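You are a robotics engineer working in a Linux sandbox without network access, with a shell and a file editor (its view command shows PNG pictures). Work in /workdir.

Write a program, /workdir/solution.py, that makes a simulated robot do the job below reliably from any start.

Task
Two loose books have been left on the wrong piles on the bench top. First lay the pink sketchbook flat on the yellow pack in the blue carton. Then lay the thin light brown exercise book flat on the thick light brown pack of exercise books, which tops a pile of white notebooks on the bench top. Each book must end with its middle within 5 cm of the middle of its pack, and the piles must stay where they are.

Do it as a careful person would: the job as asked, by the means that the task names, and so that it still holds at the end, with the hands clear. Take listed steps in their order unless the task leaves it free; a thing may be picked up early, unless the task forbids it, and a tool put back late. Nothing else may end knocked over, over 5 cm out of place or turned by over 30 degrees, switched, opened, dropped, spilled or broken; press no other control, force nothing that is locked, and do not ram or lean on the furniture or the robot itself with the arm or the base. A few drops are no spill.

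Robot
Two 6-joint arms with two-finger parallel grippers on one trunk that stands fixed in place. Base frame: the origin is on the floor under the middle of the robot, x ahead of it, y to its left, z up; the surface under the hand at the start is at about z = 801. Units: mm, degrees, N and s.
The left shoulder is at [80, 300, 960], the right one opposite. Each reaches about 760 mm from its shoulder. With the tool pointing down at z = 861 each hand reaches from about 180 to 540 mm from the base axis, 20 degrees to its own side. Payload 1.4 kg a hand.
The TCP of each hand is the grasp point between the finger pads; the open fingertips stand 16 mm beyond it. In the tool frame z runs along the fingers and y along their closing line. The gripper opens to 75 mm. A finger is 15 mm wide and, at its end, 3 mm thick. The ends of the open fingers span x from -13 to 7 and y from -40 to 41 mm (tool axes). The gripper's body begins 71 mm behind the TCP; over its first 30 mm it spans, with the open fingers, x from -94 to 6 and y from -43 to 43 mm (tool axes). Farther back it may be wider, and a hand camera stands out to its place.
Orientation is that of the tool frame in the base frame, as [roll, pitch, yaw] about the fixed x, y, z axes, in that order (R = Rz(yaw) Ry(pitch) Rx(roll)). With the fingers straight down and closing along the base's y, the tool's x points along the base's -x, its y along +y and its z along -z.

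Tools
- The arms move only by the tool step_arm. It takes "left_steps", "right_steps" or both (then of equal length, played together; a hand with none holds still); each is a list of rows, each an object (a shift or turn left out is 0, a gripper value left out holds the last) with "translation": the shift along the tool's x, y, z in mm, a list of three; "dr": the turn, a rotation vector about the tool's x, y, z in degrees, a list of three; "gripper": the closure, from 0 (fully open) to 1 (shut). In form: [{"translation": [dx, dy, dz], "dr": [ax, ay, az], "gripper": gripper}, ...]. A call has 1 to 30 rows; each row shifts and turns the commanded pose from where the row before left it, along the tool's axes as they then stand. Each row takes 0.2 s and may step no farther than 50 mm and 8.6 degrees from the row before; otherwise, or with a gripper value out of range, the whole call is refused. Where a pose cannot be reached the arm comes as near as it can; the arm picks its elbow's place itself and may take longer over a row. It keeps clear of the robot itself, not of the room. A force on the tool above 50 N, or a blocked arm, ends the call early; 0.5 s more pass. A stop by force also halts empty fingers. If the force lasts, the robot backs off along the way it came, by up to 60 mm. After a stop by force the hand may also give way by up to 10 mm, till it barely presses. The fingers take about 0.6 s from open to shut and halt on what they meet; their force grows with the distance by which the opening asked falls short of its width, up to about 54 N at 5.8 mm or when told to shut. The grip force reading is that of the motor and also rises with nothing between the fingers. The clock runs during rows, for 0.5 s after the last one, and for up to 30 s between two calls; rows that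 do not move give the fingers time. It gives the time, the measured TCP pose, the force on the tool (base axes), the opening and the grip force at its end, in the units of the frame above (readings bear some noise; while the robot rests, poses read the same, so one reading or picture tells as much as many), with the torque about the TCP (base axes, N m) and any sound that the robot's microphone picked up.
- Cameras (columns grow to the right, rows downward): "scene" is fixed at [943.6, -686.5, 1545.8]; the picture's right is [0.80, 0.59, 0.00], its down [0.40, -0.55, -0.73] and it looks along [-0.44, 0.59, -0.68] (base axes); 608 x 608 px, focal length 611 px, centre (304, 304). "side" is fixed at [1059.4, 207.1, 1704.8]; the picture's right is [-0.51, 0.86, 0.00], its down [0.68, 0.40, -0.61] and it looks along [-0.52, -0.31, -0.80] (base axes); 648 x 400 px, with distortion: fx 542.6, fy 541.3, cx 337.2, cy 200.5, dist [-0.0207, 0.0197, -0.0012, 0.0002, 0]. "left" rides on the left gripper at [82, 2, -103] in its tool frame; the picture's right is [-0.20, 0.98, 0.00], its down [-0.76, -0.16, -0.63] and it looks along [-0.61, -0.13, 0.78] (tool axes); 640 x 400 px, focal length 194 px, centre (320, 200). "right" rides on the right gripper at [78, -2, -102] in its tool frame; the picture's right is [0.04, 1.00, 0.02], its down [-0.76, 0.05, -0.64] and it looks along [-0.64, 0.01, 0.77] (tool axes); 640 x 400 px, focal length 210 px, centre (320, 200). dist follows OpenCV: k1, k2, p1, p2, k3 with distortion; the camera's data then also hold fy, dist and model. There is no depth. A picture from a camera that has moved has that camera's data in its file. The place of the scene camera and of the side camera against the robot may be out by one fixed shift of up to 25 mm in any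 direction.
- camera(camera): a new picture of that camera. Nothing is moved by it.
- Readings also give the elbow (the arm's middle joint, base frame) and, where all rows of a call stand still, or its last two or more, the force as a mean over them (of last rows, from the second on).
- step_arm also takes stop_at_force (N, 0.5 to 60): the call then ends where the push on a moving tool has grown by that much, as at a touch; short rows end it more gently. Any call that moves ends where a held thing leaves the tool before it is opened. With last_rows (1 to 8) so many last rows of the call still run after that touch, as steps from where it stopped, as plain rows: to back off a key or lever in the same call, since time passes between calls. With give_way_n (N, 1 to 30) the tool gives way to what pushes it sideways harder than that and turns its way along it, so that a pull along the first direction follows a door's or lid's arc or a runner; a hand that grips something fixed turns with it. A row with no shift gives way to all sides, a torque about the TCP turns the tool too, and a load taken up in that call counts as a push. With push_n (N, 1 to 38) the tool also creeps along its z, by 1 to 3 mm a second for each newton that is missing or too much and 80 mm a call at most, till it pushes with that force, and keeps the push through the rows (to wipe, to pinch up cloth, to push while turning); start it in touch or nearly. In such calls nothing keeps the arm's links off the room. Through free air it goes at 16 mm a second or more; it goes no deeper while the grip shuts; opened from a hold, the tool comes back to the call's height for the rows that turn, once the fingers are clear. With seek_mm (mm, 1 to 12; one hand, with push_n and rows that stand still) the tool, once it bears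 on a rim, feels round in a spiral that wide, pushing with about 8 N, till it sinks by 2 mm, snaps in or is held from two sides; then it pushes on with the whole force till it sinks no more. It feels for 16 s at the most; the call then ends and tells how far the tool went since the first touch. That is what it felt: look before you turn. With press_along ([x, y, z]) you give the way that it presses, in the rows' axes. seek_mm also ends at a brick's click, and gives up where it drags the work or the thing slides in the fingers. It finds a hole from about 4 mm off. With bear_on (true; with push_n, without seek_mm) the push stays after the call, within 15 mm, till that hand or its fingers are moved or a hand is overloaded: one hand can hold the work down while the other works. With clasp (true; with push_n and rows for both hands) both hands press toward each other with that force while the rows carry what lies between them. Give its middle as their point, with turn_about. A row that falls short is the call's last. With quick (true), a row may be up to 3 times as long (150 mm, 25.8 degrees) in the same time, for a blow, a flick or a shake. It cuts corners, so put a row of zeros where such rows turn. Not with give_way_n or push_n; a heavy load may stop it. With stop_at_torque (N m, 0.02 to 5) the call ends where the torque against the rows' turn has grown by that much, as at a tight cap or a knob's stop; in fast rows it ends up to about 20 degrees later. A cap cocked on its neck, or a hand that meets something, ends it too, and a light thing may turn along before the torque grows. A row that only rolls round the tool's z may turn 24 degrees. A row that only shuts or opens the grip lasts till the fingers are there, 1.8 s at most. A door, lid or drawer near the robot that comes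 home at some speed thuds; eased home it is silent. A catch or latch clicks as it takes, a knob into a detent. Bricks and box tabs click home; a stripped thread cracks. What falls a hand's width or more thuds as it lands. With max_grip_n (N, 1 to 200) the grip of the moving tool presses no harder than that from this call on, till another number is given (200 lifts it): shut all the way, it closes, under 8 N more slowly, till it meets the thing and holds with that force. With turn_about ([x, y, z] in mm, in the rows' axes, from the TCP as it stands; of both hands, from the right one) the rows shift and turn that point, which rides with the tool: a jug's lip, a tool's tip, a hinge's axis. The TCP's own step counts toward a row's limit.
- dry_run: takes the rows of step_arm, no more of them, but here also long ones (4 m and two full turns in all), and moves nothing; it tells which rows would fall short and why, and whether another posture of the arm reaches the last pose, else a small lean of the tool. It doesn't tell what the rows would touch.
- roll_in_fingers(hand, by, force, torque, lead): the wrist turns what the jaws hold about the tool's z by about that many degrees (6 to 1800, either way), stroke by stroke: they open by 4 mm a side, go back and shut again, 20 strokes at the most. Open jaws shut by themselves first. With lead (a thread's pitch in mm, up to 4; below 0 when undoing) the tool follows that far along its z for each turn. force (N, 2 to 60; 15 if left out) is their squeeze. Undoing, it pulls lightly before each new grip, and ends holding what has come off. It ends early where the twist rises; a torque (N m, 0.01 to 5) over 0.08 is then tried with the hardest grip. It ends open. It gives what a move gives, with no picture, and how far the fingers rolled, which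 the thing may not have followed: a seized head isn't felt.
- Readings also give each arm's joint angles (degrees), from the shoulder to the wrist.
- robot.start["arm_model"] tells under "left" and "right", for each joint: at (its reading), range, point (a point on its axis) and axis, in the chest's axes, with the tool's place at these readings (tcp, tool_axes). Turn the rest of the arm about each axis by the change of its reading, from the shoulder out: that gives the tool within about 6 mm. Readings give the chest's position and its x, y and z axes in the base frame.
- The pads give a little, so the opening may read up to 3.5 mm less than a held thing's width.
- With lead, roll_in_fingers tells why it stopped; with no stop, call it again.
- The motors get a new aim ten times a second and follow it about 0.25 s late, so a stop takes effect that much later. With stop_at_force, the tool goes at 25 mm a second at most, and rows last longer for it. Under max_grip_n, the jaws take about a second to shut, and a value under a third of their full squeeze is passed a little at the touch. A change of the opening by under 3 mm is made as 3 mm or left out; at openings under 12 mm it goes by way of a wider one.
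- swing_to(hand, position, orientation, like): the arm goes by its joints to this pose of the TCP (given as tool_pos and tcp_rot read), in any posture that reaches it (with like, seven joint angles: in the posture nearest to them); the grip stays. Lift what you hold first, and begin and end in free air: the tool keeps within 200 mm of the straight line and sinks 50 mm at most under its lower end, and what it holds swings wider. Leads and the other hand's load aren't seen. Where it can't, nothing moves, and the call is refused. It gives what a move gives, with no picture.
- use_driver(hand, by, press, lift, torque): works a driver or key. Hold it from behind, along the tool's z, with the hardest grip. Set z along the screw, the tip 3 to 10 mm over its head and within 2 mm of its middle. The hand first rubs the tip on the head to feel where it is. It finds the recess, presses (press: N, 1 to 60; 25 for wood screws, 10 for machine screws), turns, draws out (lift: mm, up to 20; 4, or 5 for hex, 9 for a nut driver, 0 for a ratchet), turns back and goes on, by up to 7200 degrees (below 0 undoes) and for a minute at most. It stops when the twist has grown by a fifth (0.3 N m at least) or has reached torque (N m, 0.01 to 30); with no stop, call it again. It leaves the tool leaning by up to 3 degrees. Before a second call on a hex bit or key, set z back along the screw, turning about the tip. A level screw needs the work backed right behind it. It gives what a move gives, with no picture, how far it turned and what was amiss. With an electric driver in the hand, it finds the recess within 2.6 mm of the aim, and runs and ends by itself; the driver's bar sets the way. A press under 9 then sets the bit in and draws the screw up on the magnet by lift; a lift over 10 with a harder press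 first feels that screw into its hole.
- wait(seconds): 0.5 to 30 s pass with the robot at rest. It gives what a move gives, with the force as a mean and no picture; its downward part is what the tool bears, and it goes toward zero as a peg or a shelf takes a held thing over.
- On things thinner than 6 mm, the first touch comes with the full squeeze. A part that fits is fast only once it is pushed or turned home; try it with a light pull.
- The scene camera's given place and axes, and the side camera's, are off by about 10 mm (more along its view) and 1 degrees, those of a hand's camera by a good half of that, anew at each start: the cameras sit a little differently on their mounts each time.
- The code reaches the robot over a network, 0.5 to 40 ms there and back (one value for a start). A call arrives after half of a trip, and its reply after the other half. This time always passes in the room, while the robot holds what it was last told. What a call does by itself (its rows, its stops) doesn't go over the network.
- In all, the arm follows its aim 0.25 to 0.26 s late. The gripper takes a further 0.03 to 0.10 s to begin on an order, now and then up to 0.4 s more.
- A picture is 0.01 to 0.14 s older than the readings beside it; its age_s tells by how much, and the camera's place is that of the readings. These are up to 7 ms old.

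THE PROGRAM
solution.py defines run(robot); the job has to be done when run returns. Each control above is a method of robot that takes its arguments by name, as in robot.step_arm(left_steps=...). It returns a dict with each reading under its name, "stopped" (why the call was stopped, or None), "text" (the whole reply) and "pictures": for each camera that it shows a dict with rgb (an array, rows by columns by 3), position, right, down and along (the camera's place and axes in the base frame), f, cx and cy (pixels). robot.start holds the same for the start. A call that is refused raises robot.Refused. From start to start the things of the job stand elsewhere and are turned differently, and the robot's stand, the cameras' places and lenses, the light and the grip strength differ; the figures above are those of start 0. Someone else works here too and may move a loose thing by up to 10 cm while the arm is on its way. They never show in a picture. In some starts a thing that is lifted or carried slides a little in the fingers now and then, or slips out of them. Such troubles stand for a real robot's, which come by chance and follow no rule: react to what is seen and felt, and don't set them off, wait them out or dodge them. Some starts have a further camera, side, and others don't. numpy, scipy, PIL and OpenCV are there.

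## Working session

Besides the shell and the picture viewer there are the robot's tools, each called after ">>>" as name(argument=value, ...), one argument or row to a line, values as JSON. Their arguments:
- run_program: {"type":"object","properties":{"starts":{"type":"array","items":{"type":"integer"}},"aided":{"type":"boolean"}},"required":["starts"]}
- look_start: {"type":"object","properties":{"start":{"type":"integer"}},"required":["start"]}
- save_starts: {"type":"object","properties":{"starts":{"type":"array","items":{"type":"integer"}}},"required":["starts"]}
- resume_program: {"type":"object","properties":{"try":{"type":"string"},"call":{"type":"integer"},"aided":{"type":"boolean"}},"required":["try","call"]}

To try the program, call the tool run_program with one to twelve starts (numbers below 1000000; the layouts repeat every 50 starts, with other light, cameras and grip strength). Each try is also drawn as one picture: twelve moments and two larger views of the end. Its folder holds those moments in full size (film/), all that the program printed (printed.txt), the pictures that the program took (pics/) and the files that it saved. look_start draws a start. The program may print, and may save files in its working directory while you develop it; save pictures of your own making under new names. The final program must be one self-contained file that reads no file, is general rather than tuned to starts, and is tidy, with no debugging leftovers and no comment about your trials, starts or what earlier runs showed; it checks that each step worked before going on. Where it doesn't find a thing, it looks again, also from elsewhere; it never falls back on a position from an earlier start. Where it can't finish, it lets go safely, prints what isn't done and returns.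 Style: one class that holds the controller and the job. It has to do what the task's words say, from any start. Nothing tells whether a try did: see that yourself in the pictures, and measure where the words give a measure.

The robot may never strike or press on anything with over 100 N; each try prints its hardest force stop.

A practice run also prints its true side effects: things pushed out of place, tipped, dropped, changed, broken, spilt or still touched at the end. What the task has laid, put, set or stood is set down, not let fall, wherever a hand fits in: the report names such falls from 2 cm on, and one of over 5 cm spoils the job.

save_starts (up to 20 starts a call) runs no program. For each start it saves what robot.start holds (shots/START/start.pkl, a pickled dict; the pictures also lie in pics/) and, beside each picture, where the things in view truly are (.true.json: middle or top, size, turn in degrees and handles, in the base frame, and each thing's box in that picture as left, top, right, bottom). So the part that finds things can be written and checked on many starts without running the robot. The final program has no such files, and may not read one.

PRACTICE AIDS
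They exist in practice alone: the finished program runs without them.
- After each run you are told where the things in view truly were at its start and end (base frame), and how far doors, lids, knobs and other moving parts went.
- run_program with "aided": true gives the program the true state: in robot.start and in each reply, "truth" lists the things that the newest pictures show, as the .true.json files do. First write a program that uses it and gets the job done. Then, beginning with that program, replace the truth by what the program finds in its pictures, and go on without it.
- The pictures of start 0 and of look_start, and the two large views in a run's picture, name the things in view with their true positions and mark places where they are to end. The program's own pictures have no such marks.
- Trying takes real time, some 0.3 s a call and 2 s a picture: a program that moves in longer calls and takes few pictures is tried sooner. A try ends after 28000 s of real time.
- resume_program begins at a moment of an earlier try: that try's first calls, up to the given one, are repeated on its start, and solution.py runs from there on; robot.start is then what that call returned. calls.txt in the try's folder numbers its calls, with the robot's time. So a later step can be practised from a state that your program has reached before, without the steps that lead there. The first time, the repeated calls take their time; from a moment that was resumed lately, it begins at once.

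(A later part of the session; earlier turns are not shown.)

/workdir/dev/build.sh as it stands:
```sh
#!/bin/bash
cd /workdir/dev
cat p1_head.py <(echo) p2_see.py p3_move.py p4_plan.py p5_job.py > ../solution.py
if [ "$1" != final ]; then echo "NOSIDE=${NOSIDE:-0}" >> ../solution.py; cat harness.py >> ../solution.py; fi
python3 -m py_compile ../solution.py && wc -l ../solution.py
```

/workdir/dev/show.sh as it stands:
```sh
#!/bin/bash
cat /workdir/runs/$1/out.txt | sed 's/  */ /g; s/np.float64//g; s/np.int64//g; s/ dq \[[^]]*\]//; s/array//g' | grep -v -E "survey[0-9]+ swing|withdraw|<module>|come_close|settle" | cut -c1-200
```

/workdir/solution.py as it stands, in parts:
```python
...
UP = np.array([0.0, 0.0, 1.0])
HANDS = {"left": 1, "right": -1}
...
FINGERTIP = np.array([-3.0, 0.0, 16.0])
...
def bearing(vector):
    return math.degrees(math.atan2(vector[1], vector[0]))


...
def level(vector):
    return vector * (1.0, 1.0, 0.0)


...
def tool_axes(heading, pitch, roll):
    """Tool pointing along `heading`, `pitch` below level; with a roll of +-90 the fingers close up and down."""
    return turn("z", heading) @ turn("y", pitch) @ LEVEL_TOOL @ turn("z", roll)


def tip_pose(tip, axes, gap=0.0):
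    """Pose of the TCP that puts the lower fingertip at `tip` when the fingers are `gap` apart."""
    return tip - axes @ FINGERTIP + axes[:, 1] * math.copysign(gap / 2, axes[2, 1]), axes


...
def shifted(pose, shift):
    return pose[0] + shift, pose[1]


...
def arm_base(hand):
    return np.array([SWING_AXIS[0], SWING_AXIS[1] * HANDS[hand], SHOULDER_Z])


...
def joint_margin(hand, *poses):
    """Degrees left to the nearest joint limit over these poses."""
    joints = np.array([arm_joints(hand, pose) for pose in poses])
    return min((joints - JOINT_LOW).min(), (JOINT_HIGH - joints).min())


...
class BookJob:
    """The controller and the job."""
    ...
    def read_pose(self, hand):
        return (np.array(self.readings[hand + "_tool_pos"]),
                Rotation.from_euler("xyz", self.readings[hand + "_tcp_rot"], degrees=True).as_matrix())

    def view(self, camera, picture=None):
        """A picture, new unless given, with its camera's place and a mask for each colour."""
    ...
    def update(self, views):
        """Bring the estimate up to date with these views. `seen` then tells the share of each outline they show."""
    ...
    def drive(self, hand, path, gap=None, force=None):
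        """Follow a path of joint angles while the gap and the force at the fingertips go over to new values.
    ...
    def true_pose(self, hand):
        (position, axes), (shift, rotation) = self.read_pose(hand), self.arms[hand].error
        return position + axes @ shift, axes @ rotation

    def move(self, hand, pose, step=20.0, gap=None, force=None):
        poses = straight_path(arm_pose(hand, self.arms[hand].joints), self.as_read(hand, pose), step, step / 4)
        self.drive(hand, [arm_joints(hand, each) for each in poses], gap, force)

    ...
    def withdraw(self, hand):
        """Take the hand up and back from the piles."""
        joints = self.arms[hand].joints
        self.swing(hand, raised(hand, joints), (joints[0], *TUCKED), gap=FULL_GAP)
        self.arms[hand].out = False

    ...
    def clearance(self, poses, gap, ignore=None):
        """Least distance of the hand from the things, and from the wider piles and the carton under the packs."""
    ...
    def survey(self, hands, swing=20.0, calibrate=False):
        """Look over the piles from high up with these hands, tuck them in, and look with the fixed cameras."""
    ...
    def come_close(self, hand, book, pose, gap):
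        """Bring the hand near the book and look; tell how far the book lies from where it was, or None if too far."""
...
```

```bash
cd /workdir; dev/show.sh 009_start3 | sed -n 7,34p | cut -c1-150
```

```text
PLAN sketchbook {'cost': (63.0), 'hand': 'right', 'spot': ([-51.3, 0. ]), 'angle': (0.0), 'roll': (-90), 'pitch': (10), 'slide': ([-30.5, -12.7, 0. ])
ACT slide sketchbook ('left', ([-25. , -10.4, 0. ]), ([689.9, 27.6, 934.2]))
 #13 reach_out645 swing639 l tip [635.7 44.8 987.6] err [ 1. -3.7 2.9] gap 0.0
UPDATE 19 ['scene', 'side', 'left'] sk[ 1 0 1 -1]1.0 ex[ 0 -1 1 0]1.0 ye[-2 0 -1 1]0.8 bl[ 0 -2 0 0]0.4 br[0 0 0 0]0.3 [-0.3 -1.3 -3.9 2.4 0.8 1.3]
 #20 slide820 move615 l tip [701.4 18.2 959.9] err [ 0.8 -1.6 3.8] gap 0.0
 #21 slide821 move615 l tip [699.8 20. 933.1] err [-0.6 -0. -4.8] gap 0.0
 #27 slide823 move615 l tip [700.7 20.8 929.3] err [0.1 0.9 3.2] gap 0.0
 #28 put_right915 slide824 l tip [698.4 19.4 921.5] err [-2. -0.5 -4.5] gap 0.0
 #29 put_right915 slide825 l tip [695.4 15.6 920.5] err [-4.8 -4.2 -5.4] gap 0.0
 T sketchbook [ 627. 29. 923.5 -158. 0. ]
 #30 slide826 move615 l tip [663.9 -4.5 921. ] err [-10.9 -13.7 -4.7] gap 0.0
 #31 put_right915 slide827 l tip [672.4 6.4 929.2] err [-3.1 -3. 3.1] gap 0.0
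 #32 slide828 move615 l tip [674.2 6.4 953.4] err [-1.2 -3.1 -2.6] gap 0.0
UPDATE 40 ['scene', 'side', 'left'] sk[ 2 -1 1 0]1.0 ex[ 1 -2 1 0]1.0 ye[-1 -1 0 1]0.9 bl[ 0 -3 0 0]0.4 br[ 0 -1 1 0]0.5 [-1.5 0.9 -0.5 2.7 0.2 1.2]
PLAN sketchbook {'cost': (60.6), 'hand': 'right', 'spot': ([-51.4, 0. ]), 'angle': (0.0), 'roll': (-90), 'pitch': (10), 'slide': ([-25.8, -10.7, 0. ])
ACT slide sketchbook ('left', ([-21.8, -9. , 0. ]), ([686.9, 24.5, 935.9]))
 #41 reach_out645 swing639 l tip [630.7 41.7 987.4] err [-0.9 -3.3 5.3] gap 0.0
UPDATE 47 ['scene', 'side', 'left'] sk[ 2 -1 1 0]1.0 ex[ 1 -2 1 0]1.0 ye[-1 0 0 1]0.8 bl[ 0 -3 1 0]0.4 br[ 0 -1 1 -1]0.5 [ 0.4 -1.4 -3. 2.3 0.7 1.3]
 #48 slide820 move615 l tip [696.5 16.9 960. ] err [-0.8 0.2 3. ] gap 0.0
 #49 slide821 move615 l tip [695.9 17.6 937.3] err [-1.2 0.9 -1.5] gap 0.0
 #50 slide823 move615 l tip [697.1 17.2 928.1] err [-0. 0.6 1.1] gap 0.0
 #51 put_right915 slide824 l tip [696.4 16.4 922.2] err [-0.6 -0.2 -4.6] gap 0.0
 #52 put_right915 slide825 l tip [693.6 11.2 921.4] err [-3.3 -5.3 -5.4] gap 0.0
 T sketchbook [ 625. 27. 923.5 -158. 0. ]
 #53 slide826 move615 l tip [662.7 -8. 922.1] err [-11.8 -15.1 -4.5] gap 0.0
 #54 put_right915 slide827 l tip [671.1 3.1 929.5] err [-4.3 -4.5 2.5] gap 0.0
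 #55 slide828 move615 l tip [673.3 4.6 954.2] err [-2. -3.1 -2.6] gap 0.0
UPDATE 63 ['scene', 'side', 'left'] sk[1 0 2 0]1.0 ex[ 1 -2 2 0]1.0 ye[-1 -1 0 1]0.9 bl[ 0 -3 1 0]0.4 br[ 1 -1 2 -1]0.5 [-1.5 0.7 -0.5 2.7 0.2 1.2]
```

```bash
cd /workdir/dev
cat > exp1.py <<'E'

def exp_run(self):
    for hand in HANDS:
        (x, y, z), axes = self.read_pose(hand)
        self.move(hand, (np.array([min(x - 10, 300), y, max(z, 1000)]), axes), 30)
    self.survey(HANDS, calibrate=True)
    book='sketchbook';hand='left';home=self.box(book).top
    for roll,gap,pitch in ((90,0,50),(0,0,50),(0,0,42),(0,30,50),(25,0,50),(-55,0,45),(112,0,50)):
        box,pack=self.box(book),self.box('brown pack')
        start=np.array([pack.top[0]+2,box.top[1],box.top[2]])
        d=np.array([0,-1. if box.top[1]>home[1]-12 else 1.,0])
        start=start-d*15
        down=tip_pose(start+3*UP,tool_axes(bearing(start-arm_base(hand)),pitch,roll))
        look=shifted(down,60*UP-90*level(down[1][:,2]))
        print('EXP',roll,gap,pitch,d,'margin',joint_margin(hand,down,shifted(down,30*d)),self.clearance([shifted(down,12*UP)],gap))
        try:
            self.come_close(hand,book,look,gap)
            press=-6*UP
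            self.move(hand, shifted(down, 30 * UP));self.move(hand, down, 4)
            self.drive(hand, [self.arms[hand].joints] * 4, force=press)
            self.drive(hand, [self.arms[hand].joints] * 3, force=press + 3 * d)
            self.move(hand, shifted(down, 30*d), 4)
            self.drive(hand, [self.arms[hand].joints] * 3, force=np.zeros(3))
            self.move(hand, shifted(down, 30*d + 30 * UP), 10)
        except RuntimeError as e: print('EXP',e)
        self.withdraw(hand);self.update([self.view('scene')])
BookJob.run=exp_run
E
./build.sh; cat exp1.py >> ../solution.py
```

```text
997 ../solution.py
```

>>> run_program(
  starts=[3],
  aided=true,
)

```text
start 3: the program ran to its end; ended at 96 s after 65 calls; force stops 0; side effects: none; picture: runs/010_start3/film.png
truly, at the start (base frame, mm): sketchbook middle [631.0, 31.0, 919.0], turned -157.0 degrees; small notebook pack of five middle [552.0, 260.0, 937.0], turned -88.0 degrees; exercise book middle [635.0, -281.0, 907.0], turned -88.0 degrees; exercise book pack of six middle [657.0, -7.0, 894.0], turned -157.0 degrees; small notebook pack of five middle [552.0, 260.0, 903.0], turned -89.0 degrees; small notebook pack of five middle [555.0, 260.0, 865.0], turned -88.0 degrees; display carton middle [551.0, 262.0, 857.0], turned -88.0 degrees; small notebook pack of five middle [550.0, 259.0, 827.0], turned 89.0 degrees; small notebook pack of five middle [680.0, -279.0, 889.0], turned -88.0 degrees; notebook pack of five middle [700.0, -278.0, 857.0], turned -88.0 degrees; notebook pack of five middle [700.0, -278.0, 822.0], turned -88.0 degrees; rubber stamp middle [646.0, -569.0, 843.0], turned -43.0 degrees; bench basket pull handle middle [622.0, 459.0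, 1030.0], turned to -0.0 degrees (shut 0.0, open 140.0); bench basket front left wheel middle [732.0, 315.0, 835.0], turned to 0.0 degrees (shut 0.0, open 360.0); notebook pack of five middle [692.0, 14.0, 857.0], turned 5.0 degrees; notebook pack of five middle [692.0, 14.0, 822.0], turned 5.0 degrees
truly, at the end (base frame, mm): sketchbook middle [692.0, 21.0, 919.0], turned -159.0 degrees; small notebook pack of five middle [552.0, 260.0, 937.0], turned -88.0 degrees; exercise book middle [635.0, -281.0, 907.0], turned -88.0 degrees; exercise book pack of six middle [657.0, -7.0, 894.0], turned -157.0 degrees; small notebook pack of five middle [552.0, 260.0, 903.0], turned -89.0 degrees; small notebook pack of five middle [555.0, 260.0, 865.0], turned -88.0 degrees; display carton middle [551.0, 262.0, 857.0], turned -88.0 degrees; notebook pack of five middle [692.0, 14.0, 857.0], turned 5.0 degrees; small notebook pack of five middle [550.0, 259.0, 827.0], turned 89.0 degrees; notebook pack of five middle [692.0, 14.0, 822.0], turned 5.0 degrees; bench basket pull handle middle [622.0, 459.0, 1030.0], turned to -0.0 degrees (shut 0.0, open 140.0); bench basket front handle middle [723.0, 463.0, 1166.0], turned to -0.0 degrees (shut 0.0, open 92.0)
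truly, parts that move: bench basket pull handle turns from 0 (shut) to 140 (open) degrees: -0 at the start, -0 to -0 on the way, -0 at the end; bench basket front left wheel turns from 0 (shut) to 360 (open) degrees: 0 at the start, 0 to 0 on the way, 0 at the end; bench basket front handle turns from 0 (shut) to 92 (open) degrees: -0 at the start, -0 to -0 on the way, -0 at the end
STOP EXCEPTION [None, None]
```

```bash
cd /workdir; grep -E "EXP|  T |Error" -A1 runs/010_start3/out.txt | sed 's/  */ /g; s/ dq \[[^]]*\]//' | grep -v -E "^--|reach_out" | tail -n +7 | cut -c1-150
```

```text
EXP 90 0 50 [ 0. -1. 0.] margin 16.13105419936693 12.750243366097152
 T sketchbook [ 628. 4. 923.5 -164. 0. ]
 #24 exp_run1019 move615 l tip [654.8 4.3 923.5] err [ -2.9 -10.5 -1.8] gap 0.0
EXP 0 0 50 [0. 1. 0.] margin -4.25 9.857699122507597
 T sketchbook [ 639. -1. 923.5 -161. 0. ]
 #38 exp_run1016 move615 l tip [615.9 12.6 925. ] err [ -4.7 5.2 -12.4] gap 0.0
 T sketchbook [ 656. -10. 923.5 -161. 0. ]
 #39 exp_run1016 move615 l tip [633.1 -0.9 931.7] err [ 2.6 -3.1 17.4] gap 0.0
 T sketchbook [ 661. 11. 923.5 -162. 0. ]
 #42 exp_run1019 move615 l tip [642.2 29.2 927.6] err [2.3 2.6 9.5] gap 0.0
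 T sketchbook [ 659. 12. 923.5 -162. 0. ]
 #44 exp_run1021 move615 l tip [632.2 31.1 931.2] err [ 1.8 0.3 -10.8] gap 0.0
EXP 0 0 42 [0. 1. 0.] margin -4.25 9.054841396180791
 T sketchbook [ 662. 11. 923.5 -162. 0. ]
 #56 exp_run1016 move615 l tip [648.2 -6. 937.2] err [ -6.2 -2.7 -17.4] gap 0.0
EXP 0 30 50 [0. 1. 0.] margin -4.25 9.857699122507597
 T sketchbook [ 671. 9. 923.5 -159. 0. ]
 #74 exp_run1016 move615 l tip [616.7 13.5 932.4] err [-5.3 1.6 -8.8] gap 30.0
 T sketchbook [ 690. 0. 923.5 -158. 0. ]
 #75 exp_run1016 move615 l tip [636.8 1.1 932.7] err [ 5. -5.6 14.6] gap 30.0
 T sketchbook [ 692. -1. 923.5 -158. 0. ]
 #76 <module>75 exp_run1017 l tip [638.9 0.5 931.5] err [ 7. -6.2 13.4] gap 30.0
 T sketchbook [ 694. 20. 923.5 -158. 0. ]
 #78 exp_run1019 move615 l tip [643.2 32.1 925.9] err [2.2 0.6 4.2] gap 30.0
 T sketchbook [ 692. 21. 923.5 -158. 0. ]
 #80 exp_run1021 move615 l tip [634.4 33.3 933.6] err [ 3. -2.3 -12.3] gap 30.0
 raise RuntimeError(f"the {hand} arm fell short: {self.readings['stopped'] or 'out of reach'}")
RuntimeError: the left arm fell short: stopped in row 16 (left hand): the arm was blocked; the commanded pose is now the measured one
```

```bash
cd /workdir/dev; cat > exp1.py <<'E'

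def exp_run(self):
    for hand in HANDS:
        (x, y, z), axes = self.read_pose(hand)
        self.move(hand, (np.array([min(x - 10, 300), y, max(z, 1000)]), axes), 30)
    self.survey(HANDS, calibrate=True)
    book='sketchbook';hand='left';home=self.box(book).top;first=True
    for roll,F,pitch in ((90,6,37),(90,6,43),(90,6,49),(90,6,56),(90,3,49),(90,12,49),(90,12,37),(-90,6,43),(65,6,43),(45,6,43),(110,6,50)):
        box,pack=self.box(book),self.box('brown pack')
        d=np.array([0,-1. if box.top[1]>home[1]-12 else 1.,0])
        start=box.top-d*0+(0,-15,0)
        down=tip_pose(start+3*UP,tool_axes(bearing(start-arm_base(hand)),pitch,roll))
        look=shifted(down,60*UP-90*level(down[1][:,2]))
        m=joint_margin(hand,down,shifted(down,30*d+15*UP))
        print('EXP',roll,F,pitch,d,'margin',m,self.clearance([shifted(down,12*UP)],0))
        if m<3: continue
        if first:self.come_close(hand,book,look,0);first=False
        else:self.move(hand,look)
        press=-F*UP
        self.move(hand, shifted(down, 15 * UP));self.move(hand, down, 4)
        self.drive(hand, [self.arms[hand].joints] * 4, force=press);a=self.true_pose(hand)
        self.drive(hand, [self.arms[hand].joints] * 3, force=press + .4*F * d)
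        self.move(hand, shifted(down, 30*d), 4);b=self.true_pose(hand)
        self.drive(hand, [self.arms[hand].joints] * 3, force=np.zeros(3))
        self.move(hand, shifted(down, 30*d + 15 * UP), 10)
        self.move(hand,shifted(look,30*UP));self.update([self.view('scene')])
        print('EXP   tip',b[0]+b[1]@FINGERTIP-a[0]-a[1]@FINGERTIP,'z',round((b[0]+b[1]@FINGERTIP-box.top)[2],1),'book',self.box(book).top-box.top,round(self.box(book).yaw-box.yaw))
BookJob.run=exp_run
E
./build.sh; cat exp1.py >> ../solution.py
```

```text
997 ../solution.py
```

>>> run_program(
  starts=[3],
  aided=true,
)

```text
start 3: the program ran to its end; ended at 157 s after 116 calls; force stops 0; side effects: none; picture: runs/011_start3/film.png
truly, at the start (base frame, mm): sketchbook middle [631.0, 31.0, 919.0], turned -157.0 degrees; small notebook pack of five middle [552.0, 260.0, 937.0], turned -88.0 degrees; exercise book middle [635.0, -281.0, 907.0], turned -88.0 degrees; exercise book pack of six middle [657.0, -7.0, 894.0], turned -157.0 degrees; small notebook pack of five middle [552.0, 260.0, 903.0], turned -89.0 degrees; small notebook pack of five middle [555.0, 260.0, 865.0], turned -88.0 degrees; display carton middle [551.0, 262.0, 857.0], turned -88.0 degrees; small notebook pack of five middle [550.0, 259.0, 827.0], turned 89.0 degrees; small notebook pack of five middle [680.0, -279.0, 889.0], turned -88.0 degrees; notebook pack of five middle [700.0, -278.0, 857.0], turned -88.0 degrees; notebook pack of five middle [700.0, -278.0, 822.0], turned -88.0 degrees; rubber stamp middle [646.0, -569.0, 843.0], turned -43.0 degrees; bench basket pull handle middle [622.0, 459.0, 1030.0], turned to -0.0 degrees (shut 0.0, open 140.0); bench basket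 front left wheel middle [732.0, 315.0, 835.0], turned to 0.0 degrees (shut 0.0, open 360.0); notebook pack of five middle [692.0, 14.0, 857.0], turned 5.0 degrees; notebook pack of five middle [692.0, 14.0, 822.0], turned 5.0 degrees
truly, at the end (base frame, mm): sketchbook middle [632.0, 28.0, 919.0], turned -159.0 degrees; small notebook pack of five middle [552.0, 260.0, 937.0], turned -88.0 degrees; exercise book middle [635.0, -281.0, 907.0], turned -88.0 degrees; exercise book pack of six middle [657.0, -7.0, 894.0], turned -157.0 degrees; notebook pack of five middle [692.0, 14.0, 857.0], turned 5.0 degrees; notebook pack of five middle [692.0, 14.0, 822.0], turned 5.0 degrees; small notebook pack of five middle [552.0, 260.0, 903.0], turned -89.0 degrees; small notebook pack of five middle [555.0, 260.0, 865.0], turned -88.0 degrees; display carton middle [551.0, 262.0, 857.0], turned -88.0 degrees; small notebook pack of five middle [550.0, 259.0, 827.0], turned 89.0 degrees; small notebook pack of five middle [680.0, -279.0, 889.0], turned -88.0 degrees; notebook pack of five middle [700.0, -278.0, 857.0], turned -88.0 degrees; notebook pack of five middle [700.0, -278.0, 822.0], turned -88.0 degrees; bench basket front left wheel middle [732.0, 315.0, 835.0], turned to 0.0 degrees (shut 0.0, open 360.0); bench basket pull handle middle [622.0, 459.0, 1030.0], turned to -0.0 degrees (shut 0.0, open 140.0)
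truly, parts that move: bench basket pull handle turns from 0 (shut) to 140 (open) degrees: -0 at the start, -0 to -0 on the way, -0 at the end; bench basket front left wheel turns from 0 (shut) to 360 (open) degrees: 0 at the start, 0 to 0 on the way, 0 at the end; bench basket front handle turns from 0 (shut) to 92 (open) degrees: -0 at the start, -0 to -0 on the way, -0 at the end
[None, None]
```

```bash
cd /workdir; grep -E "EXP|Error" runs/011_start3/out.txt | sed 's/  */ /g' | cut -c1-150; for s in 2 6 8; do dev/show.sh 009_start$s | grep -E "^ T|ACT|GRASP|SOUND" | tail -n +6 | cut -c1-100 | grep -v exercise; done
```

```text
EXP 90 6 37 [ 0. -1. 0.] margin 30.860880467379772 12.204775714834454
EXP tip [ -2.9 -35. 0.4] z 1.5 book [ 0.2 -1.3 1.4] 0
EXP 90 6 43 [ 0. -1. 0.] margin 31.158065119746965 12.44026204433294
EXP tip [ -5.1 -43.7 1. ] z 0.1 book [ 0.2 -0.1 -0.1] 0
EXP 90 6 49 [ 0. -1. 0.] margin 23.026006790826195 12.703793398533207
EXP tip [ -3. -32.7 0.2] z -0.8 book [ -0.5 -26.5 -0.3] -1
EXP 90 6 56 [0. 1. 0.] margin -4.25 13.042824837852436
EXP 90 3 49 [0. 1. 0.] margin 29.225993970966528 12.703793398533207
EXP tip [-0.2 29.8 0.7] z 1.6 book [ 0.8 19.4 0. ] 0
EXP 90 12 49 [ 0. -1. 0.] margin 19.58041052036053 12.703793398533207
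EXP tip [ -4.1 -41.2 1.9] z -3.2 book [ -0.9 -35. -0. ] -2
EXP 90 12 37 [0. 1. 0.] margin 29.03591226857789 12.204775714834454
EXP tip [ 6.8 55.8 -0.3] z -4.5 book [ 0.1 -0.1 -0. ] 0
EXP -90 6 43 [0. 1. 0.] margin 31.039151683276287 12.44026204433294
EXP tip [ 0.3 34.1 0.6] z 8.0 book [-0.2 10.2 -0. ] 0
EXP 65 6 43 [0. 1. 0.] margin 35.527598881829555 10.207422117238252
EXP tip [ 3. 51.2 -1. ] z 2.3 book [ 0.4 -0.4 -0.1] 0
EXP 45 6 43 [0. 1. 0.] margin 28.200326601600366 9.052830638600767
EXP tip [-1.3 51.8 -0.7] z 5.0 book [ 0.1 -0. -0. ] 0
EXP 110 6 50 [0. 1. 0.] margin 9.055726154081185 12.226381361378458
EXP tip [-0.4 38.2 0.3] z 1.0 book [ 1.3 30.5 -0.1] 1
ACT slide sketchbook ('left', ([-20.7, 28. , 0. ]), ([684.7, -1. , 923.6]))
 T sketchbook [654. 60. 913.5 127. 0. ]
ACT pinch sketchbook 
 T sketchbook [654. 62. 930.5 127. 10. ]
GRASP [49.6 51.8] -136 0.3
ACT lay sketchbook 
 T sketchbook [656. 61. 977.5 127. 6. ]
 T sketchbook [570. 298. 976.5 127. 7. ]
GRASP [49.8 50.6] -136 0.2
 T sketchbook [594. 297. 964.5 127. 6. ]
 T sketchbook [598. 297. 966.5 127. 8. ]
 T sketchbook [572. 299. 957.5 126. 5. ]
 T sketchbook [534. 304. 951.5 125. 0. ]
ACT slide sketchbook ('left', ([57.7, -7.1, -0. ]), ([598.2, 304.5, 967.9]))
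 T sketchbook [593. 299. 951.5 124. 0. ]
 T yellow pack [605. 296. 942. -99. 0.]
GRASP [ 1.5 69.1] -90 0.0
GRASP [ 1.3 68.2] -90 2.8
ACT slide sketchbook ('left', ([-20.9, -50. , 0. ]), ([688.4, 170.9, 934.7]))
 T sketchbook [687. 55. 923.5 65. 0. ]
ACT pinch sketchbook 
 T sketchbook [687. 55. 937.5 65. 10. ]
GRASP [-36.4 74.3] -65 0.4
ACT lay sketchbook 
 T sketchbook [689. 56. 983.5 65. 7. ]
 T sketchbook [578. 408. 986.5 65. 7. ]
GRASP [-34.9 70.6] -65 0.5
 T sketchbook [606. 411. 973.5 65. 6. ]
 T sketchbook [611. 412. 970.5 65. 6. ]
 T sketchbook [557. 405. 968.5 63. 4. ]
 T sketchbook [209. 343. 13.5 86. 0. ]
SOUND thud
ACT slide sketchbook ('right', ([-26.2, -0.6, 0. ]), ([714.2, -51.3, 931.7]))
 T sketchbook [ 665. -33. 914.5 -179. 0. ]
 T sketchbook [ 639. -39. 914.5 -179. 0. ]
ACT pinch sketchbook 
 T sketchbook [ 641. -38. 930.5 -179. 10. ]
GRASP [-51.3 -23.8] 26 0.4
ACT lay sketchbook 
 T sketchbook [ 643. -36. 973.5 -179. 7. ]
 T sketchbook [ 515. 186. 978.5 -179. 6. ]
GRASP [-52.2 -26.1] 26 0.0
 T sketchbook [ 528. 195. 963.5 -179. 6. ]
 T sketchbook [ 528. 195. 961.5 -179. 7. ]
 T sketchbook [ 530. 193. 964.5 -177. 10. ]
 T sketchbook [ 484. 160. 960.5 -177. 7. ]
 T yellow pack [538. 194. 943. -84. 0.]
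 T sketchbook [ 459. 138. 951.5 -176. 0. ]
ACT pinch sketchbook 
 T sketchbook [ 459. 138. 970.5 -176. 10. ]
GRASP [-51.9 -21.2] 26 1.1
ACT lay sketchbook 
 T sketchbook [ 460. 139. 976.5 -176. 7. ]
 T sketchbook [ 509. 185. 979.5 -175. 7. ]
GRASP [-51.3 -24.6] 26 1.5
 T sketchbook [ 527. 191. 963.5 -175. 7. ]
 T sketchbook [ 527. 192. 961.5 -175. 8. ]
 T sketchbook [ 527. 189. 961.5 -174. 8. ]
 T sketchbook [ 489. 159. 956.5 -172. 4. ]
 T sketchbook [ 471. 142. 951.5 -172. 0. ]
ACT slide sketchbook ('left', ([54.9, 42.2, -0. ]), ([507.8, 198.5, 980.6]))
 T yellow pack [536. 193. 942. -84. 0.]
 T sketchbook [ 473. 143. 951.5 -172. 0. ]
 T sketchbook [ 527. 189. 951.5 -170. 0. ]
GRASP [ 0.3 67.4] -90 0.0
GRASP [ 1.8 71. ] -90 3.0
```

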